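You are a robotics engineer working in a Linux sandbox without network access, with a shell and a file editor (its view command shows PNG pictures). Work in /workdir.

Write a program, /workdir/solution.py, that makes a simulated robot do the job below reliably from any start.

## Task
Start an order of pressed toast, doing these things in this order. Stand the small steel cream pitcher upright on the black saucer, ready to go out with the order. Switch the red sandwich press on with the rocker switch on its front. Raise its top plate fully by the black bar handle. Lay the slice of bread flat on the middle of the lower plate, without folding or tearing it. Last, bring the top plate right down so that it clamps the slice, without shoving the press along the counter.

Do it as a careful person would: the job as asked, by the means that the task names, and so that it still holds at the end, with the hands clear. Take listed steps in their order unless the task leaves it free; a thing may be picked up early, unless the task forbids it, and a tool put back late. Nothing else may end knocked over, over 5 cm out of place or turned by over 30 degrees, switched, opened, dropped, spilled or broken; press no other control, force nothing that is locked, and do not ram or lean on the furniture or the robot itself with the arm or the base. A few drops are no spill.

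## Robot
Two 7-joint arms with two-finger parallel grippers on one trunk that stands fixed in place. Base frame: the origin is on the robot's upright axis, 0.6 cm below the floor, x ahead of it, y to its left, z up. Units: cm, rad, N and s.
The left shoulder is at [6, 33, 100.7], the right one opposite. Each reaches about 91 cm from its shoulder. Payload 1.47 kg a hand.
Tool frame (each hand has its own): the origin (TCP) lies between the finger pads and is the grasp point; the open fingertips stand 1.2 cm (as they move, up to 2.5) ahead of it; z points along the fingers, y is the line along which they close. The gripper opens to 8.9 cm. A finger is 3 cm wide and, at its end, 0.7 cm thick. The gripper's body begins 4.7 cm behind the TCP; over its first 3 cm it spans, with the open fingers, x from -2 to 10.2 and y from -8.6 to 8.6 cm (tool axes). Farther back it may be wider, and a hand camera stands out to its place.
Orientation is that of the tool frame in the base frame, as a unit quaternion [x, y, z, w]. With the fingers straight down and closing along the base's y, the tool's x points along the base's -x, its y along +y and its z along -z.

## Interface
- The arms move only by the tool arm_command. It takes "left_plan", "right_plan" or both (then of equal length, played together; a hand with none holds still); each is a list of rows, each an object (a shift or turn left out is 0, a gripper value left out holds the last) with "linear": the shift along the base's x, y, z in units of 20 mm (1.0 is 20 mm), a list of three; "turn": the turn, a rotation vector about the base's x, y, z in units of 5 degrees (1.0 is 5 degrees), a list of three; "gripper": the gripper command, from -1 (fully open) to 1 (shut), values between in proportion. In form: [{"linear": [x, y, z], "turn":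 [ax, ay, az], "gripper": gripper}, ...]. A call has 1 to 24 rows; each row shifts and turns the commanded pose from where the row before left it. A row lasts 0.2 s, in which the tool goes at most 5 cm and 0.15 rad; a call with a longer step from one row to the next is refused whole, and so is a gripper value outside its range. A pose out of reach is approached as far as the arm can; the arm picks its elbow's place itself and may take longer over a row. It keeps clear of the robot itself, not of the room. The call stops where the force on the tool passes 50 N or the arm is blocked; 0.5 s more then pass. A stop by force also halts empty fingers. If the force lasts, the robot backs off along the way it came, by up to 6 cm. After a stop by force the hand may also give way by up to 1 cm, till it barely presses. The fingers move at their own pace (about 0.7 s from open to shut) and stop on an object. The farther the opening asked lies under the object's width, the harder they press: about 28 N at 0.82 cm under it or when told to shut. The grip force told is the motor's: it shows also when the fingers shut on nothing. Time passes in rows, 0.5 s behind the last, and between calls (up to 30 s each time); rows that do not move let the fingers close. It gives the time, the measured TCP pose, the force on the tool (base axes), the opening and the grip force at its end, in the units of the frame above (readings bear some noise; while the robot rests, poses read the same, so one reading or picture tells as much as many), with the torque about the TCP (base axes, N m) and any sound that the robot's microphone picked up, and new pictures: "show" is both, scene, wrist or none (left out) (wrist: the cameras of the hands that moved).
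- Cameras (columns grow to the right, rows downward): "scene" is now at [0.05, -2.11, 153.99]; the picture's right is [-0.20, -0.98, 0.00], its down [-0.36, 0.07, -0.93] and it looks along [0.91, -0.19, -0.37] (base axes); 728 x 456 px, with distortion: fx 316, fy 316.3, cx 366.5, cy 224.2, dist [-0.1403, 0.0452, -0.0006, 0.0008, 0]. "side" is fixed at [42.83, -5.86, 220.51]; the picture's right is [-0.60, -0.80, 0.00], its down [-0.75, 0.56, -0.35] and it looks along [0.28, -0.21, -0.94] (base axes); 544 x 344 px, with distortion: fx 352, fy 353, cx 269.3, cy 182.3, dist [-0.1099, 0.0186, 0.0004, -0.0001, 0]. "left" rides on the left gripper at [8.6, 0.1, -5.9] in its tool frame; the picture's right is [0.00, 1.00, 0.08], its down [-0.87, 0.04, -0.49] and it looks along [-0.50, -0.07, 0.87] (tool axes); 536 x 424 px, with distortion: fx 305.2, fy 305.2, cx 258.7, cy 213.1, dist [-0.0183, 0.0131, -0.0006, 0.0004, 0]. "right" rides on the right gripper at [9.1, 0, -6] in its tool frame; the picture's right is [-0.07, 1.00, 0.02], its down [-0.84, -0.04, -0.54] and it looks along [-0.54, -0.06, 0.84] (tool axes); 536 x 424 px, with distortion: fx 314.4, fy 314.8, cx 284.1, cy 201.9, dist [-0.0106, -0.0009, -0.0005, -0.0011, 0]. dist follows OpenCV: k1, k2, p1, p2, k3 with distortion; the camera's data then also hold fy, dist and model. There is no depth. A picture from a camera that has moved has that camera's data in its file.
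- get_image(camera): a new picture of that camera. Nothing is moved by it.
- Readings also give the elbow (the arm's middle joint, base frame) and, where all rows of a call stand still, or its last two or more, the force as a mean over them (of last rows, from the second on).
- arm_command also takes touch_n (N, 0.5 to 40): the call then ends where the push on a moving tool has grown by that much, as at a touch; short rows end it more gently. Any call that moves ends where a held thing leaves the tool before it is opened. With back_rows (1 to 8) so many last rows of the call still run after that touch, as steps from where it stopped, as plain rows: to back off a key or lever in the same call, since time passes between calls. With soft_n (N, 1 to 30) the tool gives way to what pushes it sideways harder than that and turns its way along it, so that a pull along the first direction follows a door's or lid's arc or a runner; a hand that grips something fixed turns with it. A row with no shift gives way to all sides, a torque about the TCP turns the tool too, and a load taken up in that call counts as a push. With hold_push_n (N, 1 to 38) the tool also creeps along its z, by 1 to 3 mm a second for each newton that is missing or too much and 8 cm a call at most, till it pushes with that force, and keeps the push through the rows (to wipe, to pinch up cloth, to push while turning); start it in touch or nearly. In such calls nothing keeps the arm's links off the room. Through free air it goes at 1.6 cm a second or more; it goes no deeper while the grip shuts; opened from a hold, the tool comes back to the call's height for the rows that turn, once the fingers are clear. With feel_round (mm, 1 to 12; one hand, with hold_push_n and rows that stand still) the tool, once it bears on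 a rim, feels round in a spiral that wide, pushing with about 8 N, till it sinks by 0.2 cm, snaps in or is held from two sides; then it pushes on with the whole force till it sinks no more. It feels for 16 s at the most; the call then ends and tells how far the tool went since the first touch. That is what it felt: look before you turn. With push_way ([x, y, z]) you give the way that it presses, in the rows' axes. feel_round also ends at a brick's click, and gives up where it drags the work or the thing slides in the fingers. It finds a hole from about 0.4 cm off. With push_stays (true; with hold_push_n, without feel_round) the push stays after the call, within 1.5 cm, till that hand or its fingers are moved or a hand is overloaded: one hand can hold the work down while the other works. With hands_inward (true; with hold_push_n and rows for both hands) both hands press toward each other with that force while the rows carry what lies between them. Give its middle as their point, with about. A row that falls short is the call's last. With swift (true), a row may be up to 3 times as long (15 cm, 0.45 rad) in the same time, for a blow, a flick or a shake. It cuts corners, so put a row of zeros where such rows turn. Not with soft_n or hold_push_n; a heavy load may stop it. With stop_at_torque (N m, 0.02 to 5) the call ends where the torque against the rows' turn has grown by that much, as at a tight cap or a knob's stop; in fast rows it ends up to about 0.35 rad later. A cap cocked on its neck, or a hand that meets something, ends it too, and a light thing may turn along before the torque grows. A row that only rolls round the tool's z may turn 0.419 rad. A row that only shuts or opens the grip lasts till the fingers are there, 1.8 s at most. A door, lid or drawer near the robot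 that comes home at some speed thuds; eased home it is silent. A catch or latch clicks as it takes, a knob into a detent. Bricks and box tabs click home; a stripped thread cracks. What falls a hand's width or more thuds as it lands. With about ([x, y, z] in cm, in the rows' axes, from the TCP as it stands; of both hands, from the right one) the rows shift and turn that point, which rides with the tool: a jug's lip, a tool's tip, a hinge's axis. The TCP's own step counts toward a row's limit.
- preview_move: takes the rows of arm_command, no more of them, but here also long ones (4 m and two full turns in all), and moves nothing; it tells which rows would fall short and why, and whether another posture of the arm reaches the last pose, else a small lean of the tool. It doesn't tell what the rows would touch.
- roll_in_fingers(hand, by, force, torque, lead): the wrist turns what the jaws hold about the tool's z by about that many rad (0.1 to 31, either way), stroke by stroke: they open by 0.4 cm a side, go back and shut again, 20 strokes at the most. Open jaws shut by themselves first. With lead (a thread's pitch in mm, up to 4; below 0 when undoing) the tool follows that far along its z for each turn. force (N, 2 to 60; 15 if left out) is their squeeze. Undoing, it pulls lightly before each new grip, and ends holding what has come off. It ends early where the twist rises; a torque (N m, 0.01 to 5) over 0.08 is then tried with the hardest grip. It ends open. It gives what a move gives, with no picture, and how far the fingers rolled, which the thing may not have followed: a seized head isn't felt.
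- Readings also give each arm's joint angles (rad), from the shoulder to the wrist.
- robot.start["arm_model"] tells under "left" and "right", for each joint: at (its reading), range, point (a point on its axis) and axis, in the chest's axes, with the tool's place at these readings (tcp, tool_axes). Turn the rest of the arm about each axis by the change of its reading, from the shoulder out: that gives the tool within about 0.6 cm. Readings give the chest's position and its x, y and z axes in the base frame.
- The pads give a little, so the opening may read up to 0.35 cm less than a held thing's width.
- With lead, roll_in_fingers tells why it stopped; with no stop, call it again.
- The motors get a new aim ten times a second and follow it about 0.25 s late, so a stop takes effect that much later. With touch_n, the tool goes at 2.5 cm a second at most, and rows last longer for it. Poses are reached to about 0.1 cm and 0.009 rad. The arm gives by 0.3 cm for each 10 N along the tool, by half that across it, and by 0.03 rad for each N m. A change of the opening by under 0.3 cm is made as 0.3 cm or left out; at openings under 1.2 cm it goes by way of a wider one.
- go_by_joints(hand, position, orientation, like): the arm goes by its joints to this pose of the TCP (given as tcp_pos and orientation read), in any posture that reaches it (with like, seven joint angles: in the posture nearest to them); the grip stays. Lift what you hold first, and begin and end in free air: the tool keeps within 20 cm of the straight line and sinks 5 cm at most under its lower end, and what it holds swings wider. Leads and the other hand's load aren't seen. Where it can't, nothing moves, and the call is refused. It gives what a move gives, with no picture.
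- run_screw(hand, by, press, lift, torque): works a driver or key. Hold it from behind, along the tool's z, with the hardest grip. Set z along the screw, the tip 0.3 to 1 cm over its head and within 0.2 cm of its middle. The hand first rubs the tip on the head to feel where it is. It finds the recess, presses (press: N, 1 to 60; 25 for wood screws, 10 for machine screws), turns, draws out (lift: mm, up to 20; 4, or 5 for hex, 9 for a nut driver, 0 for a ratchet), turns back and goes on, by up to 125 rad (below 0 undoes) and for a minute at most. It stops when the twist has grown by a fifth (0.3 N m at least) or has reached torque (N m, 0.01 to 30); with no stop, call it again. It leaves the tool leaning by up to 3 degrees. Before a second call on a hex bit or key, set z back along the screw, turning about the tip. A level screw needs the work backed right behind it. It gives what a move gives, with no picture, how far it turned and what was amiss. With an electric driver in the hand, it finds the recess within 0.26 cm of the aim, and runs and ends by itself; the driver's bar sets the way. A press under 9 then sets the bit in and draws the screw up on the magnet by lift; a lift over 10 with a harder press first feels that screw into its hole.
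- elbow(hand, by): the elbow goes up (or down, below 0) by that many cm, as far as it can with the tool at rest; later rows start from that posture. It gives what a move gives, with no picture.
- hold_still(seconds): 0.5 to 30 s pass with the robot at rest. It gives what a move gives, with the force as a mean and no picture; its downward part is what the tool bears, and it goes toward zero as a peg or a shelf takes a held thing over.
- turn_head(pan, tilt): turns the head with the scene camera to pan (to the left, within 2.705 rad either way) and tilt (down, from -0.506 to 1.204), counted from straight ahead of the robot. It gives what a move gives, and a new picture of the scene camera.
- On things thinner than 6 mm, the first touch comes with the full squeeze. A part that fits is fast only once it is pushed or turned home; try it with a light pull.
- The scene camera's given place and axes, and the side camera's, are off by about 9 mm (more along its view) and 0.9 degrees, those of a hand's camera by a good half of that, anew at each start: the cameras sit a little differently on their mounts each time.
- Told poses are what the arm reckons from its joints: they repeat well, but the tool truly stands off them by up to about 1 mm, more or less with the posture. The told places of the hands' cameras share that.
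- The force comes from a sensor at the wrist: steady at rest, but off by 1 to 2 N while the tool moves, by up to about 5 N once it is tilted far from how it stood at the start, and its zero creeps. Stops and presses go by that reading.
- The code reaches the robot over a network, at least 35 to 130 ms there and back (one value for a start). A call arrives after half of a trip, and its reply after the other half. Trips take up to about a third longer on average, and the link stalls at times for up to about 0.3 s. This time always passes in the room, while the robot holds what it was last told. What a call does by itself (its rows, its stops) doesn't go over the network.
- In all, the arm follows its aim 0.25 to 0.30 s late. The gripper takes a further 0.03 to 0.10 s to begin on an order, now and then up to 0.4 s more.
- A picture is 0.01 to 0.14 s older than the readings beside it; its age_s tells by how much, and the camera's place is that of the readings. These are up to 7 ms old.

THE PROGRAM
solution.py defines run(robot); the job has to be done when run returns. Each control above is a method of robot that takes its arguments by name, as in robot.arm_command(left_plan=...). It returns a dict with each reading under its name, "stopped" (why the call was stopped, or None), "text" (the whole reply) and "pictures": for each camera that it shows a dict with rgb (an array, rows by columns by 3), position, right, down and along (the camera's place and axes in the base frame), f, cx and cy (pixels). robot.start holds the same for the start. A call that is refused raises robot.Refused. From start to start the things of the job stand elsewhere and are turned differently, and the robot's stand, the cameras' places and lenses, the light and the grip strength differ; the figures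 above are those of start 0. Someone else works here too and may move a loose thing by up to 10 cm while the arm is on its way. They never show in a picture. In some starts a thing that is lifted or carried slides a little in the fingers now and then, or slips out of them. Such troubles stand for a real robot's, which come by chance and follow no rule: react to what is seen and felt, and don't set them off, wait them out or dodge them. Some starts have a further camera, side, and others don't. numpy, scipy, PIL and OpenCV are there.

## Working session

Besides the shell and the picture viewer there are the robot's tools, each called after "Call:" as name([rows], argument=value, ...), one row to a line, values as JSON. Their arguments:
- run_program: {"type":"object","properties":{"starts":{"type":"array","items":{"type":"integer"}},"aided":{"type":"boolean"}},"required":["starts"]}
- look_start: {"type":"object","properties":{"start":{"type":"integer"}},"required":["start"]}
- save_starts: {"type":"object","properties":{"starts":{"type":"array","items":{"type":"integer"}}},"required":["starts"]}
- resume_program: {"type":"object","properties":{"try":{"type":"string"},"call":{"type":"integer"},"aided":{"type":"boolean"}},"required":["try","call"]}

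Start 0 reads:
t: 0.0
left_tcp_pos: [32.68, 32.93, 122.95]
left_orientation: [0.001, 1.0, 0.0, 0.0]
left_wrist_force: [0.0, 0.0, 0.0]
left_wrist_torque: [0.0, 0.0, 0.0]
left_opening: 8.87
left_grip_force: 0.0
left_joint angles: [1.187, -0.749, -0.532, 1.723, -0.401, 2.059, -2.56]
left_elbow: [2.21, 49.38, 125.29]
right_tcp_pos: [32.68, -33.01, 122.94]
right_orientation: [0.0, 1.0, -0.001, 0.0]
right_wrist_force: [0.0, 0.0, 0.0]
right_wrist_torque: [0.0, 0.0, 0.0]
right_opening: 8.87
right_grip_force: 0.1
right_joint angles: [-1.162, -0.74, 0.527, 1.724, 0.391, 2.053, 2.574]
right_elbow: [1.89, -16.89, 125.4]
chest position: [0.01, 0.0, 100.7]
chest axes: [[1.0, 0.0, 0.0], [0.0, 1.0, 0.0], [0.0, 0.0, 1.0]]
head pan, tilt: [-0.202, 0.382]
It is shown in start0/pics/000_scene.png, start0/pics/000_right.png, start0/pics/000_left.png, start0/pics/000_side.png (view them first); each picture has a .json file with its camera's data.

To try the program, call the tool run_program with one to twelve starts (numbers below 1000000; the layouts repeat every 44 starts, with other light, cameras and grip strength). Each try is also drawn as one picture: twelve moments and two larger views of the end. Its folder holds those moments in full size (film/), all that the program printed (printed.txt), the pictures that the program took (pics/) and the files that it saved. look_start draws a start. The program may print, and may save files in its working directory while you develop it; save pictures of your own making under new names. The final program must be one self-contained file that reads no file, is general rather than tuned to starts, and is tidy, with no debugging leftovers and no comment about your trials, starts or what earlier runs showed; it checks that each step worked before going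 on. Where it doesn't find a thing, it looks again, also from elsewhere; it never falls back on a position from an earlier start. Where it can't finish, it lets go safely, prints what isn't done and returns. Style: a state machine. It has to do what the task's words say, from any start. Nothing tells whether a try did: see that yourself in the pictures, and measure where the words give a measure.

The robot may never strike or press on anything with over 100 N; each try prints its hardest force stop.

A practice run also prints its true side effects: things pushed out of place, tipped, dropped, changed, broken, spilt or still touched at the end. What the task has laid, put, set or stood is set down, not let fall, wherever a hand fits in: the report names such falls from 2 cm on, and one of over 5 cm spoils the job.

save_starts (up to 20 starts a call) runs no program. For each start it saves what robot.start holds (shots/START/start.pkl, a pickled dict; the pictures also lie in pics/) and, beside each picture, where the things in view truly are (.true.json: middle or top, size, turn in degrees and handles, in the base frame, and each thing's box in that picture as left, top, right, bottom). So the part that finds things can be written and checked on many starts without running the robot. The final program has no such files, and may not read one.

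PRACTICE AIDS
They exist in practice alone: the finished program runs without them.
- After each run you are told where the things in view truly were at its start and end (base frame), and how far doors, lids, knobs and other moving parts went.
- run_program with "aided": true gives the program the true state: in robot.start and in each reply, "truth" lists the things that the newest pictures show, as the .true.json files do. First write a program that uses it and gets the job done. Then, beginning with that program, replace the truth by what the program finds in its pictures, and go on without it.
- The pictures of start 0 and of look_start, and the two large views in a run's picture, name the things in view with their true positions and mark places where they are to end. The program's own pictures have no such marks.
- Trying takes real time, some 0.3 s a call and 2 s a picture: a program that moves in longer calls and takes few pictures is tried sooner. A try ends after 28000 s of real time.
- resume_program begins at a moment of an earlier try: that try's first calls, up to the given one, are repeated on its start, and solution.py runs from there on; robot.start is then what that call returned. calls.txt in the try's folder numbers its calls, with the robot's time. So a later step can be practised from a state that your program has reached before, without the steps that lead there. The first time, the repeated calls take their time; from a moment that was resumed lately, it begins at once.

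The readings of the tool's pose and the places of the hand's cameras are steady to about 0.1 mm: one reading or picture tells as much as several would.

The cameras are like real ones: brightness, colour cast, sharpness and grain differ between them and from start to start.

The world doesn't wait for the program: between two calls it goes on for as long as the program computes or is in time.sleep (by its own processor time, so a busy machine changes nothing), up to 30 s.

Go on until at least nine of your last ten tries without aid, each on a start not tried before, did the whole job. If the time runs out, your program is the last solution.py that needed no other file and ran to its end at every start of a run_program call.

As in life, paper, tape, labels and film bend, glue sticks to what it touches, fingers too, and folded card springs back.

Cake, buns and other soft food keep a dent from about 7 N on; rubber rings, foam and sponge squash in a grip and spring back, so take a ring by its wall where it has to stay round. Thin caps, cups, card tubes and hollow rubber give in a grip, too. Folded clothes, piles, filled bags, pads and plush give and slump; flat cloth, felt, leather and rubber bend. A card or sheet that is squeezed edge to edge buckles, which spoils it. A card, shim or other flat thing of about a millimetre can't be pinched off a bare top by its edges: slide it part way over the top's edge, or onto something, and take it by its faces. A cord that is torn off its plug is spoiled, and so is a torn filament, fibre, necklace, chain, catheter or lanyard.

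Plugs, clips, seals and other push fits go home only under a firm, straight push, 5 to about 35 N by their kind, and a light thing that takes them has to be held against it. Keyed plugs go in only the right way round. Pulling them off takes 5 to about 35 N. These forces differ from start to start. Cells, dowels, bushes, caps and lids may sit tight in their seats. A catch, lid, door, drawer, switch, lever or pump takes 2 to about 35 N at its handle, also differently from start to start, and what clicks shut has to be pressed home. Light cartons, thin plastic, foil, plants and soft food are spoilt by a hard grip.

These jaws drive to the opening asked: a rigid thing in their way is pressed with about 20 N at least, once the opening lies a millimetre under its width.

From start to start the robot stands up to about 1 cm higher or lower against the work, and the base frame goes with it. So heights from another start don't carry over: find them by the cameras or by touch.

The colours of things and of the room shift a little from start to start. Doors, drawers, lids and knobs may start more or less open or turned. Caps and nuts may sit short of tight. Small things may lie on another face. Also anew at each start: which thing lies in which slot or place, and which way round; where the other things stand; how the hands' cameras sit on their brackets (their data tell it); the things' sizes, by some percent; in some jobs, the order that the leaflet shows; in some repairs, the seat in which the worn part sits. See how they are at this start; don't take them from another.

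```bash
cd /workdir; ls -laR . | head -60; cat start0/pics/000_scene.json; nproc; free -g; python3 -c "import cv2, scipy, numpy; print(cv2.__version__, scipy.__version__, numpy.__version__)"; pip list 2>/dev/null
```

```text
.:
total 16
drwxr-xr-x  4 agent agent 4096 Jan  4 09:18 .
drwxr-xr-x 22 root  root  4096 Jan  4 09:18 ..
drwxr-xr-x  2 agent agent 4096 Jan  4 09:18 pics
drwxr-xr-x  3 agent agent 4096 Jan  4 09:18 start0

./pics:
total 8
drwxr-xr-x 2 agent agent 4096 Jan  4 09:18 .
drwxr-xr-x 4 agent agent 4096 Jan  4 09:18 ..

./start0:
total 12
drwxr-xr-x 3 agent agent 4096 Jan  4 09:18 .
drwxr-xr-x 4 agent agent 4096 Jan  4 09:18 ..
drwxr-xr-x 2 agent agent 4096 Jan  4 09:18 pics

./start0/pics:
total 1336
drwxr-xr-x 2 agent agent   4096 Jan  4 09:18 .
drwxr-xr-x 3 agent agent   4096 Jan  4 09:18 ..
-rw-r--r-- 1 agent agent    275 Jan  1  1970 000_left.json
-rw-r--r-- 1 agent agent 267758 Jan  1  1970 000_left.png
-rw-r--r-- 1 agent agent    279 Jan  1  1970 000_right.json
-rw-r--r-- 1 agent agent 308555 Jan  1  1970 000_right.png
-rw-r--r-- 1 agent agent    274 Jan  1  1970 000_scene.json
-rw-r--r-- 1 agent agent 455678 Jan  1  1970 000_scene.png
-rw-r--r-- 1 agent agent    274 Jan  1  1970 000_side.json
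-rw-r--r-- 1 agent agent 302789 Jan  1  1970 000_side.png
{"position": [0.05, -2.11, 153.99], "right": [-0.2014, -0.9795, 0.0], "down": [-0.3646, 0.075, -0.9281], "along": [0.9091, -0.1869, -0.3723], "f": 316.0, "cx": 366.5, "cy": 224.2, "fy": 316.3, "dist": [-0.1403, 0.0452, -0.0006, 0.0008, 0], "model": "radial", "age_s": 0.099}2
               total        used        free      shared  buff/cache   available
Mem:               3           0           3           0           0           3
Swap:              0           0           0
4.12.0 1.16.1 2.3.5
```

View /workdir/start0/pics/000_scene.png

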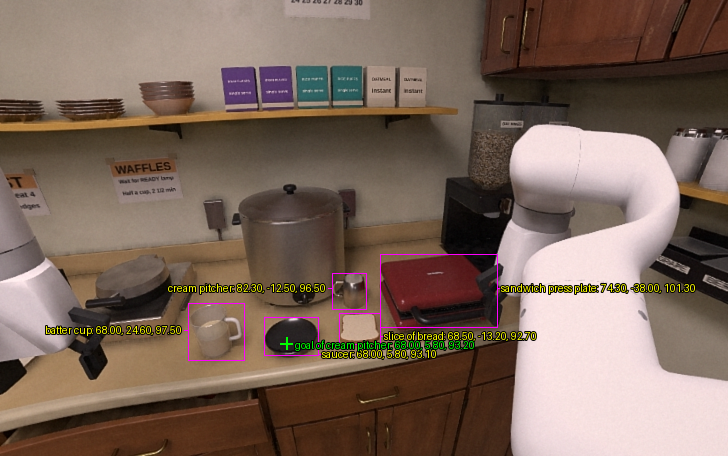

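View /workdir/start0/pics/000_right.png

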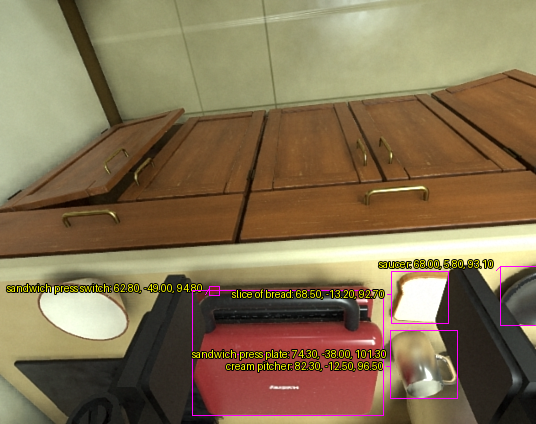

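View /workdir/start0/pics/000_left.png

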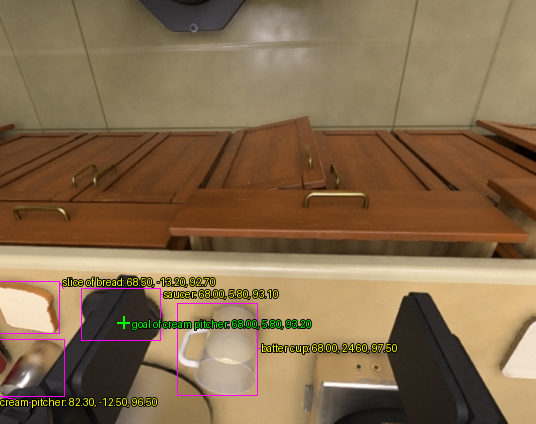

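View /workdir/start0/pics/000_side.png

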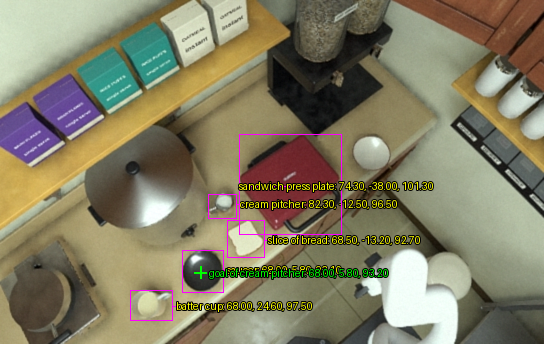

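Call:
save_starts(starts=[0,1,2,3,4,5,6,7,8,9,10,11,12,13,14,15,16,17,18,19])

```text
shots/0: start.pkl, pics/000_scene.true.json, pics/000_right.true.json, pics/000_left.true.json, pics/000_side.true.json
shots/1: start.pkl, 
shots/2: start.pkl, pics/000_scene.true.json, pics/000_right.true.json, pics/000_left.true.json, pics/000_side.true.json
shots/3: start.pkl, pics/000_scene.true.json, pics/000_right.true.json, pics/000_left.true.json, pics/000_side.true.json
shots/4: start.pkl, pics/000_scene.true.json, pics/000_right.true.json, pics/000_left.true.json, pics/000_side.true.json
shots/5: start.pkl, pics/000_scene.true.json, pics/000_right.true.json, pics/000_left.true.json, pics/000_side.true.json
shots/6: start.pkl, pics/000_scene.true.json, pics/000_right.true.json, pics/000_left.true.json, pics/000_side.true.json
shots/7: start.pkl, pics/000_scene.true.json, pics/000_right.true.json, pics/000_left.true.json, pics/000_side.true.json
shots/8: start.pkl, pics/000_scene.true.json, pics/000_right.true.json, pics/000_left.true.json, pics/000_side.true.json
shots/9: start.pkl, pics/000_scene.true.json, pics/000_right.true.json, pics/000_left.true.json, pics/000_side.true.json
shots/10: start.pkl, pics/000_scene.true.json, pics/000_right.true.json, pics/000_left.true.json, pics/000_side.true.json
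shots/11: start.pkl, pics/000_scene.true.json, pics/000_right.true.json, pics/000_left.true.json, pics/000_side.true.json
shots/12: start.pkl, pics/000_scene.true.json, pics/000_right.true.json, pics/000_left.true.json, pics/000_side.true.json
shots/13: start.pkl, pics/000_scene.true.json, pics/000_right.true.json, pics/000_left.true.json, pics/000_side.true.json
shots/14: start.pkl, pics/000_scene.true.json, pics/000_right.true.json, pics/000_left.true.json, pics/000_side.true.json
shots/15: start.pkl, pics/000_scene.true.json, pics/000_right.true.json, pics/000_left.true.json, pics/000_side.true.json
shots/16: start.pkl, pics/000_scene.true.json, pics/000_right.true.json, pics/000_left.true.json, pics/000_side.true.json
shots/17: start.pkl, pics/000_scene.true.json, pics/000_right.true.json, pics/000_left.true.json, pics/000_side.true.json
shots/18: start.pkl, pics/000_scene.true.json, pics/000_right.true.json, pics/000_left.true.json, pics/000_side.true.json
shots/19: start.pkl, pics/000_scene.true.json, pics/000_right.true.json, pics/000_left.true.json, pics/000_side.true.json
```

```bash
cd /workdir; ls -R shots/0 shots/1; for f in shots/0/pics/*.true.json; do echo $f; cat $f; echo; done
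```

```text
shots/0:
pics
start.pkl

shots/0/pics:
000_left.json
000_left.png
000_left.true.json
000_right.json
000_right.png
000_right.true.json
000_scene.json
000_scene.png
000_scene.true.json
000_side.json
000_side.png
000_side.true.json

shots/1:
pics
start.pkl

shots/1/pics:
000_left.json
000_left.png
000_right.json
000_right.png
000_scene.json
000_scene.png
000_side.json
000_side.png
shots/0/pics/000_left.true.json
{"time_s": 0.0, "things": [{"name": "cream pitcher", "centre": [82.3, -12.5, 96.5], "size": [10.7, 7.6, 9.0], "yaw": 81.0, "tilt": 0, "foot_top_z": [92.0, 101.0], "handles": [[83.0, -7.7, 97.2]], "box": [-1, 339, 64, 396]}, {"name": "saucer", "centre": [68.0, 5.8, 93.1], "size": [14.4, 14.4, 2.1], "yaw": -33.0, "tilt": 0, "foot_top_z": [92.0, 94.2], "box": [81, 288, 160, 340]}, {"name": "sandwich press switch", "centre": [62.8, -49.0, 94.8], "handles": [[62.6, -49.0, 94.1]], "moves": "turns", "axis": [-0.01, -1.0, 0.0], "pivot": [63.0, -49.0, 94.8], "now": -7.0, "shut_open": [-7.0, 7.0]}, {"name": "sandwich press plate", "centre": [74.3, -38.0, 101.3], "handles": [[58.2, -37.9, 100.6]], "moves": "turns", "axis": [0.01, 1.0, 0.0], "pivot": [88.3, -38.1, 99.2], "now": -0.0, "shut_open": [0.0, 100.0]}, {"name": "slice of bread", "centre": [68.5, -13.2, 92.7], "corners": [[63.0, -17.2, 92.7], [73.2, -18.2, 93.1], [74.2, -9.3, 93.0], [64.7, -7.6, 93.0]], "top_z": 93.3, "box": [-10, 281, 59, 333]}, {"name": "batter cup", "centre": [68.0, 24.6, 97.5], "size": [12.8, 9.4, 11.0], "yaw": -96.0, "tilt": 0, "foot_top_z": [92.0, 103.1], "handles": [[67.3, 18.9, 98.3]], "box": [177, 303, 257, 395]}]}
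shots/0/pics/000_right.true.json
{"time_s": 0.0, "things": [{"name": "cream pitcher", "centre": [82.3, -12.5, 96.5], "size": [10.7, 7.6, 9.0], "yaw": 81.0, "tilt": 0, "foot_top_z": [92.0, 101.0], "handles": [[83.0, -7.7, 97.2]], "box": [390, 330, 457, 398]}, {"name": "saucer", "centre": [68.0, 5.8, 93.1], "size": [14.4, 14.4, 2.1], "yaw": -33.0, "tilt": 0, "foot_top_z": [92.0, 94.2], "box": [500, 266, 571, 325]}, {"name": "sandwich press switch", "centre": [62.8, -49.0, 94.8], "handles": [[62.6, -49.0, 94.1]], "moves": "turns", "axis": [-0.01, -1.0, 0.0], "pivot": [63.0, -49.0, 94.8], "now": -7.0, "shut_open": [-7.0, 7.0], "box": [209, 286, 219, 295]}, {"name": "sandwich press plate", "centre": [74.3, -38.0, 101.3], "handles": [[58.2, -37.9, 100.6]], "moves": "turns", "axis": [0.01, 1.0, 0.0], "pivot": [88.3, -38.1, 99.2], "now": -0.0, "shut_open": [0.0, 100.0], "box": [192, 290, 383, 415]}, {"name": "slice of bread", "centre": [68.5, -13.2, 92.7], "corners": [[63.0, -17.2, 92.7], [73.2, -18.2, 93.1], [74.2, -9.3, 93.0], [64.7, -7.6, 93.0]], "top_z": 93.3, "box": [391, 271, 448, 323]}, {"name": "batter cup", "centre": [68.0, 24.6, 97.5], "size": [12.8, 9.4, 11.0], "yaw": -96.0, "tilt": 0, "foot_top_z": [92.0, 103.1], "handles": [[67.3, 18.9, 98.3]]}]}
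shots/0/pics/000_scene.true.json
{"time_s": 0.0, "things": [{"name": "cream pitcher", "centre": [82.3, -12.5, 96.5], "size": [10.7, 7.6, 9.0], "yaw": 81.0, "tilt": 0, "foot_top_z": [92.0, 101.0], "handles": [[83.0, -7.7, 97.2]], "box": [332, 273, 366, 309]}, {"name": "saucer", "centre": [68.0, 5.8, 93.1], "size": [14.4, 14.4, 2.1], "yaw": -33.0, "tilt": 0, "foot_top_z": [92.0, 94.2], "box": [264, 317, 318, 355]}, {"name": "sandwich press switch", "centre": [62.8, -49.0, 94.8], "handles": [[62.6, -49.0, 94.1]], "moves": "turns", "axis": [-0.01, -1.0, 0.0], "pivot": [63.0, -49.0, 94.8], "now": -7.0, "shut_open": [-7.0, 7.0]}, {"name": "sandwich press plate", "centre": [74.3, -38.0, 101.3], "handles": [[58.2, -37.9, 100.6]], "moves": "turns", "axis": [0.01, 1.0, 0.0], "pivot": [88.3, -38.1, 99.2], "now": -0.0, "shut_open": [0.0, 100.0], "box": [380, 254, 497, 327]}, {"name": "slice of bread", "centre": [68.5, -13.2, 92.7], "corners": [[63.0, -17.2, 92.7], [73.2, -18.2, 93.1], [74.2, -9.3, 93.0], [64.7, -7.6, 93.0]], "top_z": 93.3, "box": [339, 313, 380, 344]}, {"name": "batter cup", "centre": [68.0, 24.6, 97.5], "size": [12.8, 9.4, 11.0], "yaw": -96.0, "tilt": 0, "foot_top_z": [92.0, 103.1], "handles": [[67.3, 18.9, 98.3]], "box": [188, 303, 244, 360]}]}
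shots/0/pics/000_side.true.json
{"time_s": 0.0, "things": [{"name": "cream pitcher", "centre": [82.3, -12.5, 96.5], "size": [10.7, 7.6, 9.0], "yaw": 81.0, "tilt": 0, "foot_top_z": [92.0, 101.0], "handles": [[83.0, -7.7, 97.2]], "box": [208, 194, 236, 218]}, {"name": "saucer", "centre": [68.0, 5.8, 93.1], "size": [14.4, 14.4, 2.1], "yaw": -33.0, "tilt": 0, "foot_top_z": [92.0, 94.2], "box": [182, 250, 223, 292]}, {"name": "sandwich press switch", "centre": [62.8, -49.0, 94.8], "handles": [[62.6, -49.0, 94.1]], "moves": "turns", "axis": [-0.01, -1.0, 0.0], "pivot": [63.0, -49.0, 94.8], "now": -7.0, "shut_open": [-7.0, 7.0]}, {"name": "sandwich press plate", "centre": [74.3, -38.0, 101.3], "handles": [[58.2, -37.9, 100.6]], "moves": "turns", "axis": [0.01, 1.0, 0.0], "pivot": [88.3, -38.1, 99.2], "now": -0.0, "shut_open": [0.0, 100.0], "box": [239, 134, 341, 234]}, {"name": "slice of bread", "centre": [68.5, -13.2, 92.7], "corners": [[63.0, -17.2, 92.7], [73.2, -18.2, 93.1], [74.2, -9.3, 93.0], [64.7, -7.6, 93.0]], "top_z": 93.3, "box": [227, 220, 264, 257]}, {"name": "batter cup", "centre": [68.0, 24.6, 97.5], "size": [12.8, 9.4, 11.0], "yaw": -96.0, "tilt": 0, "foot_top_z": [92.0, 103.1], "handles": [[67.3, 18.9, 98.3]], "box": [130, 290, 172, 320]}]}
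```

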